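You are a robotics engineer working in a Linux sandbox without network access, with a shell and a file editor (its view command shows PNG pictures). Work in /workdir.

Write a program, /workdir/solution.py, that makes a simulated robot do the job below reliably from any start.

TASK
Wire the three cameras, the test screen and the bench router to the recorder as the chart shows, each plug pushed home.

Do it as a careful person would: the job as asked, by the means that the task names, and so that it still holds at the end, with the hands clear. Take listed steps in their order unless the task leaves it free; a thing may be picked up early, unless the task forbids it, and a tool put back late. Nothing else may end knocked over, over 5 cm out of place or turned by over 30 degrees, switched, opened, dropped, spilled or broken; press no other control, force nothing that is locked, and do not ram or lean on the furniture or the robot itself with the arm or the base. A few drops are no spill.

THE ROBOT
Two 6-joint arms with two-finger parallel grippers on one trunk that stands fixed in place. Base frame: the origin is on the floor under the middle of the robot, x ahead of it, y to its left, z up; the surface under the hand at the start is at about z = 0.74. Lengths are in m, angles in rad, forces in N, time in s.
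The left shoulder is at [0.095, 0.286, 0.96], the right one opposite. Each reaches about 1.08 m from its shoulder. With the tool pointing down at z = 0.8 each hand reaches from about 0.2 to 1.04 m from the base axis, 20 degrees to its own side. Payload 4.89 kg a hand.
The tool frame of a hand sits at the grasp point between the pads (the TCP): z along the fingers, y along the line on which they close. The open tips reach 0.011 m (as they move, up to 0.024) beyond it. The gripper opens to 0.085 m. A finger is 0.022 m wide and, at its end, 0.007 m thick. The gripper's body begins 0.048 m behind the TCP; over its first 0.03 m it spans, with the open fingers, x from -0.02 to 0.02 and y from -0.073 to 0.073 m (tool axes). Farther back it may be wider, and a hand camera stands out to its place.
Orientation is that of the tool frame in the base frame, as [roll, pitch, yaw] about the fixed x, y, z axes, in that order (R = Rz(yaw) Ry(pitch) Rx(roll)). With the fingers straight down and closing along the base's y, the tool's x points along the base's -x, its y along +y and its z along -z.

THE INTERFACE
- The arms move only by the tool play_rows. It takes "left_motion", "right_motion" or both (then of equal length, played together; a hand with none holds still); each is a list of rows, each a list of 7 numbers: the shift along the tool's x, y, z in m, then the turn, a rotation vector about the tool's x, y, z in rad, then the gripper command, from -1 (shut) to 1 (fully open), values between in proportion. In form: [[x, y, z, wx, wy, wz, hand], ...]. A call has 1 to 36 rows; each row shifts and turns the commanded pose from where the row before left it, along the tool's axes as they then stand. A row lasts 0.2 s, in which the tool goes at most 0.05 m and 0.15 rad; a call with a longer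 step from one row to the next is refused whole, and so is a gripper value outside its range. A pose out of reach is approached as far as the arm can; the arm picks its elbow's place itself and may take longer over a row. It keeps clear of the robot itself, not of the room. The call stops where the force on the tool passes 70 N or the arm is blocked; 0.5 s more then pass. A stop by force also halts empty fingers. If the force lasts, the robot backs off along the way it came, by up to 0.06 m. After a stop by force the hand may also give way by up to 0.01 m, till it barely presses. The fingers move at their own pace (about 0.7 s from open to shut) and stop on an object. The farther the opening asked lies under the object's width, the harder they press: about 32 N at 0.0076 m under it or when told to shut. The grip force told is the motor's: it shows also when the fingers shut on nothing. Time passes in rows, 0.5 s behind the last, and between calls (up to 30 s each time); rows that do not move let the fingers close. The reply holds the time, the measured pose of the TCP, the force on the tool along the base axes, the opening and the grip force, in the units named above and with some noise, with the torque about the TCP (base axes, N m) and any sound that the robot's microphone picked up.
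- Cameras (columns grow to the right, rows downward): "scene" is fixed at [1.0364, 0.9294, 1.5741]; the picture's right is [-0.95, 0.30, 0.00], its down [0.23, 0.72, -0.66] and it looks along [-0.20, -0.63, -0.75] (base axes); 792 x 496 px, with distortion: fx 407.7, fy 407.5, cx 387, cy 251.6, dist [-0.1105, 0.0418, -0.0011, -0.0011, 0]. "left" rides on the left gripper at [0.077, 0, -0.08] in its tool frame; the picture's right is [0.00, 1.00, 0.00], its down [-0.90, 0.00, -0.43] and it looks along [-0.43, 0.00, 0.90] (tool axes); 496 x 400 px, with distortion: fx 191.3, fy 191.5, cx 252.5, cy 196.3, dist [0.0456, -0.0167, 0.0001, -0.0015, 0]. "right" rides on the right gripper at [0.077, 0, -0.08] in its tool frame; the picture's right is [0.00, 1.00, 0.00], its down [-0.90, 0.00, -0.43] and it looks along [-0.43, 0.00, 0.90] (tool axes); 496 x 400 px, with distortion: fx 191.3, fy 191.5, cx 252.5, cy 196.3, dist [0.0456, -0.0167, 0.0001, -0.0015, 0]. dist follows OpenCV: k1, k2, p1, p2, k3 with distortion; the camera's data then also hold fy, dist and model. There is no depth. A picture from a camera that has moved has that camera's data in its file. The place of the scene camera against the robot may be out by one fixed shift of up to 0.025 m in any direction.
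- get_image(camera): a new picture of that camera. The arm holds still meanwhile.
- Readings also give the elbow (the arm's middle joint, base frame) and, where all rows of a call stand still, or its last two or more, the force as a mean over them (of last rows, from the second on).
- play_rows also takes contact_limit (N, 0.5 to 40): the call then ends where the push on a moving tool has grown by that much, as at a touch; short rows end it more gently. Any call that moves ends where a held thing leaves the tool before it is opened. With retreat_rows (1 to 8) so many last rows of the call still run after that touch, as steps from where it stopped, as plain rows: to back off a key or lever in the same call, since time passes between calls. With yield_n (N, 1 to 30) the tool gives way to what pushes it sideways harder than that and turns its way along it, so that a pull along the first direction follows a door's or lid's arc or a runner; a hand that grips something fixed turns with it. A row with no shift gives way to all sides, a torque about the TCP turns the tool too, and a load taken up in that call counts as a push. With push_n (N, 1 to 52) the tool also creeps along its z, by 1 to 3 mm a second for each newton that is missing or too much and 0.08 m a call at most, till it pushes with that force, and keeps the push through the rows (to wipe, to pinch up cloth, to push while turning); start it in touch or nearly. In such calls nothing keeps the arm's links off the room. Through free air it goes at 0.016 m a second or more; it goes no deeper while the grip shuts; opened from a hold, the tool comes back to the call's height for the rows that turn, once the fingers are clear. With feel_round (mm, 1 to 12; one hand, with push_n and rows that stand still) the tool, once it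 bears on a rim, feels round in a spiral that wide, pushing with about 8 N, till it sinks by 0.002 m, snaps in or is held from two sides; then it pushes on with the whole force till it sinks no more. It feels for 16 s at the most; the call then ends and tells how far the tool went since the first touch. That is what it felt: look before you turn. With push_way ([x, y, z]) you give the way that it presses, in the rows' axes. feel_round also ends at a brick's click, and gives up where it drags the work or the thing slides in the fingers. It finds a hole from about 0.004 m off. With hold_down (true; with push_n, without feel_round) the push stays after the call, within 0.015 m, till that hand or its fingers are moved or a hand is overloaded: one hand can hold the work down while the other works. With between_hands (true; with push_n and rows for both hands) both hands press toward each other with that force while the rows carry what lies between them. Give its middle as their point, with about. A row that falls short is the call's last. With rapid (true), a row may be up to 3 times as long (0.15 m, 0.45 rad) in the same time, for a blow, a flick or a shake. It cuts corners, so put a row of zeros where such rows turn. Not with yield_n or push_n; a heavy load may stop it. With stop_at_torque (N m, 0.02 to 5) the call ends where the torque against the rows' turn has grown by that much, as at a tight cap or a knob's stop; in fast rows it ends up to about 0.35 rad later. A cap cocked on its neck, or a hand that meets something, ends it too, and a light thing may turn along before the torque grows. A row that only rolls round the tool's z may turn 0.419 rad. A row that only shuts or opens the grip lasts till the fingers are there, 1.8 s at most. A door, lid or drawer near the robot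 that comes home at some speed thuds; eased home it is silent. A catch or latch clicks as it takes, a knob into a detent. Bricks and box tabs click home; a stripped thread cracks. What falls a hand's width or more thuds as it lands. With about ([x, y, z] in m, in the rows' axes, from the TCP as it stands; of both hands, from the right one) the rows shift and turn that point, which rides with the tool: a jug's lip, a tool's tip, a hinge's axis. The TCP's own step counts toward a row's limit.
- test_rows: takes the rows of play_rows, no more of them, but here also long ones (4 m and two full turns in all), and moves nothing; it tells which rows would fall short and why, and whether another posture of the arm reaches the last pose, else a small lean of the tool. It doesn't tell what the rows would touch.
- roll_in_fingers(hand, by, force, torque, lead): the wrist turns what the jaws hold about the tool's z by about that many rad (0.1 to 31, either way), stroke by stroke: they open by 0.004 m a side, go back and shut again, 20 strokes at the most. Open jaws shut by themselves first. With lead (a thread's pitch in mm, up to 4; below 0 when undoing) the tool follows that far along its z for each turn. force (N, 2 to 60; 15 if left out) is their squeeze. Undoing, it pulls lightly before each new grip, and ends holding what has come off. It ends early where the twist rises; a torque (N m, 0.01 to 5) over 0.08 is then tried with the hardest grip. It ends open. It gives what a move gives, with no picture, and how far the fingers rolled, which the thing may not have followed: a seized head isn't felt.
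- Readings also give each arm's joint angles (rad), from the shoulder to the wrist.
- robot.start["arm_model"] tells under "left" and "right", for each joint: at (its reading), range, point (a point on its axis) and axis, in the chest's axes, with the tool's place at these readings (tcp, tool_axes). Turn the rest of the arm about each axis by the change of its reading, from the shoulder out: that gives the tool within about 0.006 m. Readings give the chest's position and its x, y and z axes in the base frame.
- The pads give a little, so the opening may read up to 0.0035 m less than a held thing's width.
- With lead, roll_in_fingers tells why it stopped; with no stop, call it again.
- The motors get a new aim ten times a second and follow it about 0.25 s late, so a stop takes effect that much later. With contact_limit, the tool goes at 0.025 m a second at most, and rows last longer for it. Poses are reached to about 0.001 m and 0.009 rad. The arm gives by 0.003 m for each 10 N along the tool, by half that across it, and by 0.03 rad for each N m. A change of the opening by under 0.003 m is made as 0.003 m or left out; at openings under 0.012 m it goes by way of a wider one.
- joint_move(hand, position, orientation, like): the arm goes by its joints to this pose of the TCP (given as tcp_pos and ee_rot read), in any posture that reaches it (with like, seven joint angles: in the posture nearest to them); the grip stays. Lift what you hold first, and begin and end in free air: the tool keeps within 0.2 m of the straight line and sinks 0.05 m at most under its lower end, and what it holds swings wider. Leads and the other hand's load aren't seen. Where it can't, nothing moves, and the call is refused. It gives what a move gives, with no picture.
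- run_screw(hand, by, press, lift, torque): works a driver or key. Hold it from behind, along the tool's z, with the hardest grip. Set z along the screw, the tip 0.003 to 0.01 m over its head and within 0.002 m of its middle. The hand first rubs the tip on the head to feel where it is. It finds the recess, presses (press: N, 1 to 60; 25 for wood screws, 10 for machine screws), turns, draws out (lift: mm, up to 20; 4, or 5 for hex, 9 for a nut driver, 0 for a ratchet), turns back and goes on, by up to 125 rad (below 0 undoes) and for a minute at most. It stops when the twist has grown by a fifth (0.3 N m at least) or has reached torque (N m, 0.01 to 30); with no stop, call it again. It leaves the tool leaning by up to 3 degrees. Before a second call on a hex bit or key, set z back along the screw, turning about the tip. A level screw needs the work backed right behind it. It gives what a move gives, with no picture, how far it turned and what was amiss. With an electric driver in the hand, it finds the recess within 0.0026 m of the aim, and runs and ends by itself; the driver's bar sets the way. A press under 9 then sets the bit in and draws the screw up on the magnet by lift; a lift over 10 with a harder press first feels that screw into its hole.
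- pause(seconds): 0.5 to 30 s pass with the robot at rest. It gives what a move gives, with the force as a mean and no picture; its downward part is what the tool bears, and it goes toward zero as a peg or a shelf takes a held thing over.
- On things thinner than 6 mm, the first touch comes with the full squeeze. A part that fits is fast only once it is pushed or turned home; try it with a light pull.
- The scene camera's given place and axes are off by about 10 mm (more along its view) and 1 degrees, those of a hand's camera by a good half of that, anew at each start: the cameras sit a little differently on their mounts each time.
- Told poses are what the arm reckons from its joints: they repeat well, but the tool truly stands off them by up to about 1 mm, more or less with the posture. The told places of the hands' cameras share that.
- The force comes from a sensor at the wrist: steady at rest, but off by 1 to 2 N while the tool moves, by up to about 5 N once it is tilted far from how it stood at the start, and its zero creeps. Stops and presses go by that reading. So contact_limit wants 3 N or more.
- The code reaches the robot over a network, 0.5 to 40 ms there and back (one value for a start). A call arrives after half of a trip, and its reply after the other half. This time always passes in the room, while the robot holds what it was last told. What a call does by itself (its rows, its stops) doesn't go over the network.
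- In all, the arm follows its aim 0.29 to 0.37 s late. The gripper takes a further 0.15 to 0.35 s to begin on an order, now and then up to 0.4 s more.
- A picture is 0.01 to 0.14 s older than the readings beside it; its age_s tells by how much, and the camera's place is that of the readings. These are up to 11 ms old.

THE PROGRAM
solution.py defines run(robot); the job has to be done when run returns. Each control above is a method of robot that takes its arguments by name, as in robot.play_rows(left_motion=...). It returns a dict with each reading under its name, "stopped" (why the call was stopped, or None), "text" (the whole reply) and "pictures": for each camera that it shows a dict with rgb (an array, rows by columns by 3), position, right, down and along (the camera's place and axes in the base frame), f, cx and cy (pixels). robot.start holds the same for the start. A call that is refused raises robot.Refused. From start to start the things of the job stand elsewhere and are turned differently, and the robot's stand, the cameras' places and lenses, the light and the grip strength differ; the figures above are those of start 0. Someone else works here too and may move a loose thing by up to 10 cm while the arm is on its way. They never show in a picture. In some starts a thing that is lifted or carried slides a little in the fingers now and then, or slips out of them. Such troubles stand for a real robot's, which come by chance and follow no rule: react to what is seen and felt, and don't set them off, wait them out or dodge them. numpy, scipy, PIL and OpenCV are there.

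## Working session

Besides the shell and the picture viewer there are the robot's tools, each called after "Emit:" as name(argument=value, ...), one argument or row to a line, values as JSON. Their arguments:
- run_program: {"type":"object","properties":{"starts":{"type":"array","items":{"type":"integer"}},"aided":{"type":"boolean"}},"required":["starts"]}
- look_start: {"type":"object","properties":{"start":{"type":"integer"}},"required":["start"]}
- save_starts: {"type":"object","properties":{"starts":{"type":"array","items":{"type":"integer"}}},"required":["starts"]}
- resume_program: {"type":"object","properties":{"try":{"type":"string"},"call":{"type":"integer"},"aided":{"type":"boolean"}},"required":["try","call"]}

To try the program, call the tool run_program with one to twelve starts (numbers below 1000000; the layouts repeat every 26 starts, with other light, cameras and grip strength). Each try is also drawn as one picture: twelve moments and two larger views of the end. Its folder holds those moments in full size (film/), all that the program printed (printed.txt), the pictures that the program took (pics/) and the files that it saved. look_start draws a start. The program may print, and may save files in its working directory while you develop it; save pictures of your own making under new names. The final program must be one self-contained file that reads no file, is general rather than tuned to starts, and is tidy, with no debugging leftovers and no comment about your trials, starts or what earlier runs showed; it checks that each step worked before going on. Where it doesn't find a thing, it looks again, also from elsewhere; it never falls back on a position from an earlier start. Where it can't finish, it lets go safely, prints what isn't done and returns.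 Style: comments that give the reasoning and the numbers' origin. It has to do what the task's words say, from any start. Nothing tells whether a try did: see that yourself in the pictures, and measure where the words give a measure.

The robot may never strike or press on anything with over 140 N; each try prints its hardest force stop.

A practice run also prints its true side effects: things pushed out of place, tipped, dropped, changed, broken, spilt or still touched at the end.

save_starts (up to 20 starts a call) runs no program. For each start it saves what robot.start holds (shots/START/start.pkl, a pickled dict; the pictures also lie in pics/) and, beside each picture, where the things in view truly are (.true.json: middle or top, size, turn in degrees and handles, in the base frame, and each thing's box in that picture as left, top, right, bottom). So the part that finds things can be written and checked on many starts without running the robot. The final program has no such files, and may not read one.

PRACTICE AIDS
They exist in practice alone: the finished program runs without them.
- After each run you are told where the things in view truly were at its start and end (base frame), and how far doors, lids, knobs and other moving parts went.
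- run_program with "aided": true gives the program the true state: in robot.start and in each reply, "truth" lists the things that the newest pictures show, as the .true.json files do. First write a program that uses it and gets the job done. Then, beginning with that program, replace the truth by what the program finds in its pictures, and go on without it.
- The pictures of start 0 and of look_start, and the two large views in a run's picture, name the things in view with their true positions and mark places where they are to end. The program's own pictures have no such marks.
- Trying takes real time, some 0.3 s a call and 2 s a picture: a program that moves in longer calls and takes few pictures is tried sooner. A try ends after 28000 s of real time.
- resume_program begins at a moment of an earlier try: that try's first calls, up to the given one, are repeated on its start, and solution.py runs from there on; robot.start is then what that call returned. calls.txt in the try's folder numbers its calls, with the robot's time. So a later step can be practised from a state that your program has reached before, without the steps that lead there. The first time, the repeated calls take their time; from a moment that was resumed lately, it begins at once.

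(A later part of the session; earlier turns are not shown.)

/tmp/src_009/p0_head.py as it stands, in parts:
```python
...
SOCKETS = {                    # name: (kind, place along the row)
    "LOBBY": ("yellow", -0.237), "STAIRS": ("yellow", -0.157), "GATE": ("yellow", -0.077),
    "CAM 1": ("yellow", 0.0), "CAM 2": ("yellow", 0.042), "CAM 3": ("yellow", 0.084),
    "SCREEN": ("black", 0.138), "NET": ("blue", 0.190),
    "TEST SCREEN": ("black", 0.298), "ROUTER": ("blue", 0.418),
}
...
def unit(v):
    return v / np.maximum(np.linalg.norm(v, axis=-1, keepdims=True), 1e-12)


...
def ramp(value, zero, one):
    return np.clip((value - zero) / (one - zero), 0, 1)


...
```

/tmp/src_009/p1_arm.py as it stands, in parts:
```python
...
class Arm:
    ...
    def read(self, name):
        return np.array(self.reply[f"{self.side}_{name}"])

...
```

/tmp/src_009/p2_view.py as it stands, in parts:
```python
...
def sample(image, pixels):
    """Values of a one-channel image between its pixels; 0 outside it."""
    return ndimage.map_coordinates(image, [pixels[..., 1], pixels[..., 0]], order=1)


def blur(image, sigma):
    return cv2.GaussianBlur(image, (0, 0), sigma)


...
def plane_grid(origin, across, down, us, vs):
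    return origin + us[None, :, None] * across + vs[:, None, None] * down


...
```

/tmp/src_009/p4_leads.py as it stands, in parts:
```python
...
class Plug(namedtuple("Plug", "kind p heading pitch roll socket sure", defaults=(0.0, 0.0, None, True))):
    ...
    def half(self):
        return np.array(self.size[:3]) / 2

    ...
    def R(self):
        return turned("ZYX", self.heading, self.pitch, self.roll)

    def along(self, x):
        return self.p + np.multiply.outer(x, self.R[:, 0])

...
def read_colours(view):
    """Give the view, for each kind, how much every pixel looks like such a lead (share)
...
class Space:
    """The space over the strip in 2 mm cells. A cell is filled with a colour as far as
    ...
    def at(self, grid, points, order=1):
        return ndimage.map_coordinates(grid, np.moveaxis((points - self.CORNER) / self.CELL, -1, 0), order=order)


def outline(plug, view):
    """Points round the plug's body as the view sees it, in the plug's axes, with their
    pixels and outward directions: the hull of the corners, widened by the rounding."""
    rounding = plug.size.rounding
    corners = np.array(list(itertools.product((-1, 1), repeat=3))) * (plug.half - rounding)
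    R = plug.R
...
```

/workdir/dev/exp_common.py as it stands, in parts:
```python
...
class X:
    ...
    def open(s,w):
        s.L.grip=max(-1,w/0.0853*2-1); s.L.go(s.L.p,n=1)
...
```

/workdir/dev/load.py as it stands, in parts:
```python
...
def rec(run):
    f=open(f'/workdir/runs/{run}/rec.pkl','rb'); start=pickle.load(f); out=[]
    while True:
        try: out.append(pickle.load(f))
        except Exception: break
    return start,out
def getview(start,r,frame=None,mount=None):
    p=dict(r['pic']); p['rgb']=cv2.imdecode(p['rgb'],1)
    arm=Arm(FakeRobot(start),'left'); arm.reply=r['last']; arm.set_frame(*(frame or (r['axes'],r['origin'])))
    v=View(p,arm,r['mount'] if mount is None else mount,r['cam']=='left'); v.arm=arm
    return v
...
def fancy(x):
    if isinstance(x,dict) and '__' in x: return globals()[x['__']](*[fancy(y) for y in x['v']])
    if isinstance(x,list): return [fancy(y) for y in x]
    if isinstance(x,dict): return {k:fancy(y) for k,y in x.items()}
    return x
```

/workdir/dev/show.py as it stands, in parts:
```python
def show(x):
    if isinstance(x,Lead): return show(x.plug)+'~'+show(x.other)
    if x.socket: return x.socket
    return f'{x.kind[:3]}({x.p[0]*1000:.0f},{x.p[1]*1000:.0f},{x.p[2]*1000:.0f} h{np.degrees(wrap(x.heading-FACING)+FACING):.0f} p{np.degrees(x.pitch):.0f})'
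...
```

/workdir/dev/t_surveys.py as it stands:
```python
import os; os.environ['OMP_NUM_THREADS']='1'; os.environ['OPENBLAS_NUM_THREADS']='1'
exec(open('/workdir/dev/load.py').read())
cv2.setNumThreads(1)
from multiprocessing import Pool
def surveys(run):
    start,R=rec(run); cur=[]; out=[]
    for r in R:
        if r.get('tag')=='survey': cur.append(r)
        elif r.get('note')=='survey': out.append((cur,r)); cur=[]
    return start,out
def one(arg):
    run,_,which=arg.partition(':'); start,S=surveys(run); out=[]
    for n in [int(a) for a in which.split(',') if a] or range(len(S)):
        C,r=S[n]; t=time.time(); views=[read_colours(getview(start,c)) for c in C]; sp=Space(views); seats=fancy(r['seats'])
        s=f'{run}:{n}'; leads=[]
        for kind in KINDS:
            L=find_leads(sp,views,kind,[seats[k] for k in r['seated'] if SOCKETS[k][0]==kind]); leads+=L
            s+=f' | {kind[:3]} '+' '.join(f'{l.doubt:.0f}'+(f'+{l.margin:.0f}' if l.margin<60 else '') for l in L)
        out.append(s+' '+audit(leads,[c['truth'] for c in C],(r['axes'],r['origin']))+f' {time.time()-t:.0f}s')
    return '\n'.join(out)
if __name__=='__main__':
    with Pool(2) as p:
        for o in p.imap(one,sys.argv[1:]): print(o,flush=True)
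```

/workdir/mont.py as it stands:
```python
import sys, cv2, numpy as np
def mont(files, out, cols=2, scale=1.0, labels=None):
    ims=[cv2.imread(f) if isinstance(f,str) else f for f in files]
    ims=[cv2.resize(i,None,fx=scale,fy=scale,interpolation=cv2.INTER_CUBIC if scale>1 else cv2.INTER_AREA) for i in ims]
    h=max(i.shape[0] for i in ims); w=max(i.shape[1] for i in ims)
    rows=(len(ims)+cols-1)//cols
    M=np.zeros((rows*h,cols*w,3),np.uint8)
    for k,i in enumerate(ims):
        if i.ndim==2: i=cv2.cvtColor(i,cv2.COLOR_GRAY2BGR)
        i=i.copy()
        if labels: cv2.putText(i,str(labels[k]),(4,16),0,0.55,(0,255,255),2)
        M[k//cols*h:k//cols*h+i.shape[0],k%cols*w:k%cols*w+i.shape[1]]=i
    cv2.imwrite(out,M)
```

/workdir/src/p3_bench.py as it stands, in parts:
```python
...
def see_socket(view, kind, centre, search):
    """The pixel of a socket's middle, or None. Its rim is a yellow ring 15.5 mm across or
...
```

View /workdir/v/a.png

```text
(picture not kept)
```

```bash
cd /workdir && cat >> src/p3_bench.py <<'E'
def socket_shows(views, seat):
    """In how many of the views a socket shows empty."""
    mouth = seat.along(seat.half[0])
    return sum(see_socket(view, seat.kind, mouth, 0.004) is not None for view in views)


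# -------------------------------------------------------------------- reading the chart

def find_links(view):
    """The ends of the chart's three yellow lines, top row and left end first, or None.
    The hand's camera sees the chart upside down."""
    tint = blur(view.tint["yellow"], 0.6) / (blur(view.grey, 3) + 0.1)
    labels, _ = ndimage.label(cv2.morphologyEx(tint, cv2.MORPH_TOPHAT, np.ones((15, 1))) > 0.15, np.ones((3, 3)))
    lines = []
    for k, (rows, cols) in enumerate(ndimage.find_objects(labels)):
        if cols.stop - cols.start > max(35, 3 * (rows.stop - rows.start)):
            v, u = np.nonzero(labels == k + 1)
            ends = np.array([u.max(), u.min()])
            lines.append(np.c_[ends, np.polyval(np.polyfit(u, v, 1), ends)])
    for a, b, c in itertools.combinations(sorted(lines, key=lambda line: -line[:, 1].sum()), 3):
        length, spacing = np.linalg.norm(b[1] - b[0]), np.linalg.norm(a - c, axis=1).max() / 2
        if abs(a - 2 * b + c).max() < 0.1 * length and 0.15 < spacing / length < 0.5:
            return np.array([a, b, c])
    return None


def glyph(ink):
    """The ink within its bounding box, brought to one size, mean and contrast."""
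    x, y, width, height = cv2.boundingRect((ink > 0.5).astype(np.uint8))
    image = blur(cv2.resize(ink[y:y + height, x:x + width], (16, 24), interpolation=cv2.INTER_AREA), 1.0)
    return unit((image - image.mean()).ravel())


def drawn_digits():
    """The digits 1, 2 and 3 of a bold sans-serif type, as strokes in a 50 x 80 box."""
    strokes = ([(4, 16), (26, 0), (26, 80), (0, 80), (50, 80)],
               [(2, 16), (12, 2), (36, 2), (48, 14), (46, 32), (10, 62), (0, 80), (50, 80)],
               [(2, 14), (14, 1), (36, 1), (47, 12), (44, 30), (22, 38), (46, 47), (50, 66), (38, 79), (12, 79), (0, 66)])
    return np.array([glyph(cv2.polylines(np.zeros((110, 80), np.float32), [np.int32(line) + 15], False, 1, 16))
                     for line in strokes])


def read_chart(view):
    """How much the label at the right end of each camera's line ends like 1, 2 and 3, as
    a 3 x 3 table; zeros if the chart does not show. The labels are white on black."""
    links, table = find_links(view), np.zeros((3, 3))
    if links is None:
        return table
    down = (links[2, 1] - links[0, 1]) / 2
    for row, (left, right) in enumerate(links):
        pixels = plane_grid(right, right - left, down, np.linspace(0.1, 1.4, 260), np.linspace(-0.55, 0.55, 66))
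        patch = sample(view.grey, pixels)
        ink = ramp(patch, *np.percentile(patch[16:50, :170], [10, 95])).astype(np.float32)
        count, labels, stats, _ = cv2.connectedComponentsWithStats((ink > 0.5).astype(np.uint8), connectivity=4)
        letters = [k for k in range(1, count) if 22 < stats[k, 3] < 52 and stats[k, 0] + stats[k, 2] < 260]
        if letters:
            last = labels == max(letters, key=lambda k: stats[k, 0])
            table[row] = drawn_digits() @ glyph(ink * ndimage.binary_dilation(last, iterations=3))
        DBG.append(ink) #D
    return table


E
cat > dev/t_chart.py <<'E'
exec(open('/workdir/dev/load.py').read())
ims=[]
for run in sys.argv[1:]:
    run=run.replace('runs/',''); DBG=[]
    f=open(f'/workdir/runs/{run}/rec.pkl','rb'); start=pickle.load(f); R=[pickle.load(f) for _ in range(4)]
    r=max([r for r in R if 'pic' in r],key=lambda r:r['pic']['along'][2])
    if r['pic']['along'][2]<-0.8: continue
    v=getview(start,r); T=read_chart(v)
    sc=sorted((T[range(3),p].sum(),p) for p in itertools.permutations(range(3)))[::-1]
    print(run,sc[0][1],round(sc[0][0],2),round(sc[0][0]-sc[1][0],2),T[range(3),(1,2,0)].round(2))
    ims+=[cv2.cvtColor((d*255).astype(np.uint8),cv2.COLOR_GRAY2BGR) for d in DBG]
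if ims: mont(ims,'/workdir/v/a.png',6)
E
python dev/t_chart.py runs/00[6789]*
```

```text
006_start0 (1, 2, 0) 2.47 0.69 [0.79 0.82 0.86]
006_start1 (1, 2, 0) 1.76 0.62 [0.21 0.72 0.83]
006_start10 (1, 2, 0) 2.29 0.66 [0.7  0.73 0.86]
006_start13 (1, 2, 0) 2.11 0.61 [0.65 0.67 0.79]
006_start14 (1, 2, 0) 2.4 0.74 [0.77 0.78 0.85]
006_start16 (1, 2, 0) 2.34 0.69 [0.72 0.77 0.84]
006_start19 (1, 2, 0) 2.45 0.78 [0.76 0.84 0.85]
006_start24 (1, 2, 0) 2.52 0.8 [0.79 0.82 0.9 ]
006_start25 (1, 2, 0) 2.47 0.72 [0.8  0.77 0.9 ]
006_start4 (1, 2, 0) 1.27 0.09 [-0.01  0.51  0.76]
006_start5 (1, 2, 0) 2.56 0.77 [0.84 0.83 0.89]
006_start8 (1, 2, 0) 2.38 0.65 [0.72 0.78 0.87]
007_start0 (1, 2, 0) 2.53 0.72 [0.83 0.84 0.86]
007_start1 (1, 2, 0) 1.67 0.58 [0.17 0.67 0.83]
007_start16 (2, 1, 0) 1.41 0.02 [ 0.7  -0.17  0.86]
007_start19 (1, 2, 0) 2.3 0.69 [0.7  0.73 0.87]
008_start16 (1, 2, 0) 1.46 0.04 [ 0.74 -0.14  0.86]
008_start24 (1, 2, 0) 2.63 0.79 [0.86 0.86 0.91]
009_start1 (1, 2, 0) 1.76 0.58 [0.22 0.69 0.84]
009_start16 (1, 2, 0) 2.27 0.65 [0.71 0.73 0.83]
009_start19 (1, 2, 0) 2.33 0.61 [0.67 0.79 0.87]
009_start24 (1, 2, 0) 2.41 0.68 [0.74 0.81 0.86]
```

View /workdir/v/a.png

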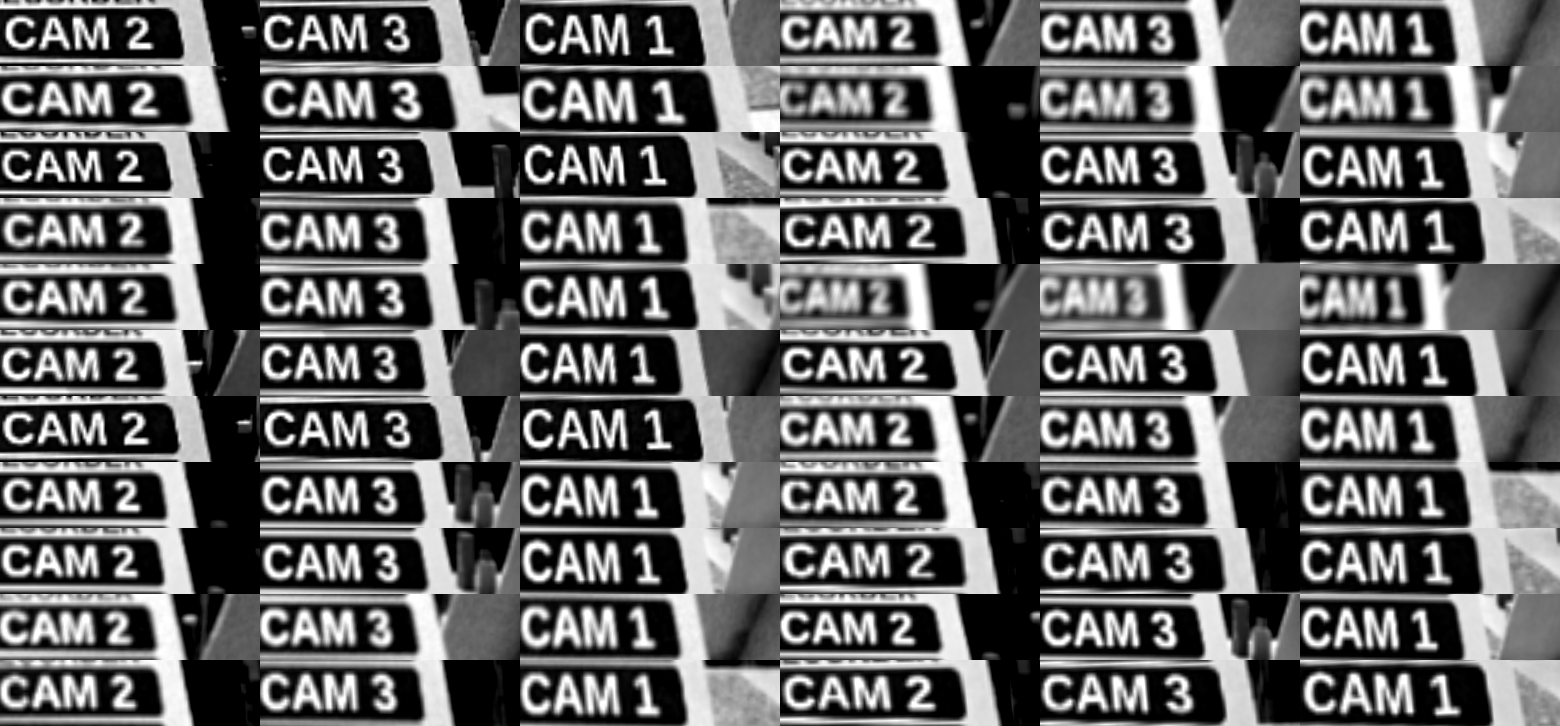

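```bash
cd /workdir && python - <<'E'
s=open('src/p3_bench.py').read()
s=s[:s.index('def glyph(')]+'''# The digits 1, 2 and 3 of a bold sans-serif type, as strokes in a box of 50 x 80.
DIGITS = ([(4, 16), (26, 0), (26, 80), (0, 80), (50, 80)],
          [(2, 16), (12, 2), (36, 2), (48, 14), (46, 32), (10, 62), (0, 80), (50, 80)],
          [(2, 14), (14, 1), (36, 1), (47, 12), (44, 30), (22, 38), (46, 47), (50, 66), (38, 79), (12, 79), (0, 66)])


def likeness(patch, strokes):
    """The best match of a digit, of any likely size and sharpness, within the patch."""
    drawn = cv2.polylines(np.zeros((120, 110), np.float32), [np.int32(strokes) + [30, 20]], False, 1, 16)
    shapes = (blur(cv2.resize(drawn, (width, height), interpolation=cv2.INTER_AREA), softness)
              for width, height, softness in itertools.product((38, 43, 48), (36, 40, 44, 48), (1.5, 3.0)))
    return max(cv2.matchTemplate(patch, shape, cv2.TM_CCOEFF_NORMED).max() for shape in shapes)


def read_chart(view):
    """How much the label at the right end of each camera's line ends like 1, 2 and 3, as
    a 3 x 3 table; zeros if the chart does not show. The labels are white on black."""
    links, table = find_links(view), np.zeros((3, 3))
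    if links is None:
        return table
    down, lines = (links[2, 1] - links[0, 1]) / 2, np.linspace(-0.55, 0.55, 66)
    for row, (left, right) in enumerate(links):
        along = np.linspace(0.1, 1.4, 260)
        darkest = sample(view.grey, plane_grid(right, right - left, down, along, lines[13:53])).min(0)
        end = along[np.argmax(darkest > (darkest[:100].mean() + darkest.max()) / 2)]    # the white card
        patch = sample(view.grey, plane_grid(right, right - left, down, end * np.linspace(0.62, 0.96, 68), lines))
        table[row] = [likeness(patch, strokes) for strokes in DIGITS]
        DBG.append(patch / patch.max()) #D
    return table


'''
open('src/p3_bench.py','w').write(s)
E
sed -i "s/a.png',6)/a.png',18)/" dev/t_chart.py; python dev/t_chart.py runs/00[6789]*
```

```text
006_start0 (1, 2, 0) 2.72 0.31 [0.93 0.9  0.89]
006_start1 (1, 2, 0) 2.38 0.04 [0.96 0.95 0.48]
006_start10 (1, 2, 0) 2.38 0.09 [0.93 0.92 0.52]
006_start13 (1, 2, 0) 2.87 0.18 [0.96 0.96 0.96]
006_start14 (1, 2, 0) 2.7 0.32 [0.92 0.89 0.89]
006_start16 (1, 2, 0) 2.76 0.25 [0.94 0.91 0.91]
006_start19 (1, 2, 0) 2.85 0.25 [0.96 0.95 0.95]
006_start24 (1, 2, 0) 2.43 0.25 [0.95 0.93 0.56]
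006_start25 (1, 2, 0) 2.39 0.09 [0.95 0.94 0.5 ]
006_start4 (1, 2, 0) 2.83 0.13 [0.94 0.94 0.95]
006_start5 (1, 2, 0) 2.84 0.28 [0.95 0.94 0.95]
006_start8 (1, 2, 0) 2.76 0.24 [0.93 0.92 0.91]
007_start0 (1, 2, 0) 2.46 0.18 [0.94 0.92 0.61]
007_start1 (1, 2, 0) 2.83 0.19 [0.94 0.94 0.95]
007_start16 (1, 2, 0) 2.79 0.25 [0.93 0.93 0.93]
007_start19 (1, 2, 0) 2.84 0.26 [0.95 0.94 0.95]
008_start16 (1, 2, 0) 2.75 0.24 [0.92 0.92 0.91]
008_start24 (1, 2, 0) 2.41 0.21 [0.94 0.93 0.54]
009_start1 (1, 2, 0) 2.38 0.11 [0.95 0.94 0.48]
009_start16 (1, 2, 0) 2.76 0.25 [0.92 0.92 0.92]
009_start19 (1, 2, 0) 2.84 0.23 [0.95 0.94 0.95]
009_start24 (1, 2, 0) 2.75 0.27 [0.93 0.92 0.9 ]
```

```bash
cd /workdir && python - <<'E'
s=open('src/p3_bench.py').read()
s=s.replace('''        darkest = sample(view.grey, plane_grid(right, right - left, down, along, lines[13:53])).min(0)
        end = along[np.argmax(darkest > (darkest[:100].mean() + darkest.max()) / 2)]    # the white card
''','''        band = sample(view.grey, plane_grid(right, right - left, down, along, lines[13:53]))
        # The label ends at the white of the card, which is wider than any letter's stroke.
        broad = np.percentile(ndimage.grey_opening(band, (1, 13)), 25, axis=0)
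        end = along[np.argmax(broad > np.percentile(band[:, :120], [5, 98]).mean())]
''')
s=s.replace('''    return max(cv2.matchTemplate(patch, shape, cv2.TM_CCOEFF_NORMED).max() for shape in shapes)
''','''    return max(cv2.matchTemplate(patch - blur(patch, 4), shape - blur(shape, 4), cv2.TM_CCOEFF_NORMED).max()
               for shape in shapes)
''')
open('src/p3_bench.py','w').write(s)
E
python dev/t_chart.py runs/00[6789]*
```

```text
006_start0 (1, 2, 0) 2.46 0.36 [0.9  0.83 0.74]
006_start1 (1, 2, 0) 2.64 0.33 [0.93 0.89 0.83]
006_start10 (1, 2, 0) 2.47 0.31 [0.9  0.85 0.73]
006_start13 (1, 2, 0) 1.51 0.0 [0.89 0.38 0.24]
006_start14 (1, 2, 0) 2.44 0.39 [0.89 0.81 0.74]
006_start16 (1, 2, 0) 2.53 0.34 [0.91 0.85 0.77]
006_start19 (1, 2, 0) 2.68 0.42 [0.94 0.9  0.84]
006_start24 (1, 2, 0) 2.59 0.38 [0.92 0.87 0.8 ]
006_start25 (1, 2, 0) 2.63 0.38 [0.91 0.89 0.82]
006_start4 (1, 2, 0) 2.46 0.21 [0.82 0.79 0.85]
006_start5 (1, 2, 0) 2.65 0.39 [0.92 0.88 0.84]
006_start8 (1, 2, 0) 2.54 0.34 [0.9  0.86 0.78]
007_start0 (1, 2, 0) 2.52 0.38 [0.9  0.85 0.77]
007_start1 (1, 2, 0) 2.61 0.31 [0.91 0.87 0.82]
007_start16 (1, 2, 0) 2.61 0.33 [0.91 0.87 0.83]
007_start19 (1, 2, 0) 2.68 0.39 [0.93 0.89 0.87]
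008_start16 (1, 2, 0) 2.55 0.33 [0.9  0.85 0.79]
008_start24 (1, 2, 0) 2.62 0.39 [0.92 0.88 0.82]
009_start1 (1, 2, 0) 2.64 0.31 [0.92 0.88 0.84]
009_start16 (1, 2, 0) 2.57 0.37 [0.92 0.86 0.8 ]
009_start19 (1, 2, 0) 2.65 0.36 [0.91 0.88 0.86]
009_start24 (1, 2, 0) 2.52 0.38 [0.91 0.86 0.76]
```

```bash
cd /workdir && cat > dev/t_seat.py <<'E'
exec(open('/workdir/dev/t_surveys.py').read().split('def one(')[0])
from collections import Counter
C=Counter()
for run in sys.argv[1:]:
    run=run.replace('runs/',''); start,S=surveys(run)
    for cur,r in S[::2]:
        views=[read_colours(getview(start,c)) for c in cur]; seats=fancy(r['seats'])
        for n in SOCKETS: C[n,n in r['seated'],socket_shows(views,seats[n])]+=1
for n in SOCKETS: print(n,'empty',{k:C[n,False,k] for k in range(6) if C[n,False,k]},'seated',{k:C[n,True,k] for k in range(6) if C[n,True,k]})
E
python dev/t_seat.py runs/009*
```

```text
LOBBY empty {2: 34, 3: 4} seated {0: 3}
STAIRS empty {0: 2, 1: 2, 3: 28} seated {1: 9}
GATE empty {1: 2, 2: 23, 3: 4} seated {0: 12}
CAM 1 empty {1: 3, 2: 8, 3: 4} seated {0: 26}
CAM 2 empty {3: 6, 4: 5} seated {0: 25, 1: 5}
CAM 3 empty {2: 3, 3: 17} seated {0: 21}
SCREEN empty {1: 2, 2: 3, 3: 4, 4: 9} seated {0: 23}
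NET empty {2: 8, 3: 6} seated {0: 27}
TEST SCREEN empty {2: 1, 3: 33, 4: 1} seated {0: 6}
ROUTER empty {1: 3, 2: 20, 3: 17} seated {0: 1}
```

```bash
cd /workdir && python - <<'E'
s=open('src/p3_bench.py').read()
s=s.replace('''(1, 13)), 25, axis=0)
        end = along[np.argmax(broad > np.percentile(band[:, :120], [5, 98]).mean())]''','''(1, 13)), 12, axis=0)
        end = along[100 + np.argmax(broad[100:] > np.percentile(band[:, :100], [5, 98]).mean())]''')
a=s.index('def socket_shows'); b=s.index('# ------',a)
s=s[:a]+s[b:]
open('src/p3_bench.py','w').write(s)
s=open('src/p4_leads.py').read()
s=s.replace('''order=order)

''','''order=order)

    def occupancy(self, seat):
        """How clearly a cord stands out from a socket, 0 to 1."""
        offsets = np.array(list(itertools.product((-0.004, -0.008, -0.012), *[np.linspace(-0.003, 0.003, 5)] * 2)))
        return self.at(self.filled[seat.kind], seat.tail + offsets @ seat.R.T).reshape(3, -1).max(1).mean()

''',1)
open('src/p4_leads.py','w').write(s)
E
python dev/t_chart.py runs/00[6789]* | awk '{print $1,$2,$3,$4,$6}' | paste -sd' '
cat > dev/t_seat.py <<'E'
exec(open('/workdir/dev/t_surveys.py').read().split('def one(')[0])
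from collections import defaultdict
C=defaultdict(list)
for run in sys.argv[1:]:
    run=run.replace('runs/',''); start,S=surveys(run)
    for cur,r in S[::2]:
        views=[read_colours(getview(start,c)) for c in cur]; seats=fancy(r['seats']); sp=Space(views)
        for n in SOCKETS: C[n,n in r['seated']].append(sp.occupancy(seats[n]))
for n in SOCKETS: print(n,'empty',np.sort(C[n,False])[-3:].round(2),'seated',np.sort(C[n,True])[:3].round(2))
E
python dev/t_seat.py runs/009*
```

```text
006_start0 (1, 2, 0) 0.37 006_start1 (1, 2, 0) 0.33 006_start10 (1, 2, 0) 0.32 006_start13 (1, 2, 0) 0.33 006_start14 (1, 2, 0) 0.39 006_start16 (1, 2, 0) 0.34 006_start19 (1, 2, 0) 0.42 006_start24 (1, 2, 0) 0.38 006_start25 (1, 2, 0) 0.38 006_start4 (1, 2, 0) 0.21 006_start5 (1, 2, 0) 0.39 006_start8 (1, 2, 0) 0.35 007_start0 (1, 2, 0) 0.37 007_start1 (1, 2, 0) 0.31 007_start16 (1, 2, 0) 0.33 007_start19 (1, 2, 0) 0.39 008_start16 (1, 2, 0) 0.33 008_start24 (1, 2, 0) 0.38 009_start1 (1, 2, 0) 0.31 009_start16 (1, 2, 0) 0.37 009_start19 (1, 2, 0) 0.36 009_start24 (1, 2, 0) 0.38
LOBBY empty [0.16 0.16 0.38] seated [0.97 0.97 0.98]
STAIRS empty [0.11 0.11 0.12] seated [0.98 0.99 0.99]
GATE empty [0.2  0.21 0.25] seated [0.94 0.95 0.96]
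CAM 1 empty [0.13 0.15 0.32] seated [0.98 0.98 0.99]
CAM 2 empty [0.31 0.32 0.49] seated [0.94 0.99 0.99]
CAM 3 empty [0.29 0.41 0.52] seated [0.99 0.99 1.  ]
SCREEN empty [0.24 0.27 0.31] seated [0.65 0.68 0.68]
NET empty [0.22 0.25 0.27] seated [0.97 0.98 0.98]
TEST SCREEN empty [0.24 0.28 0.32] seated [0.74 0.81 0.87]
ROUTER empty [0.2  0.22 0.27] seated [0.99]
```

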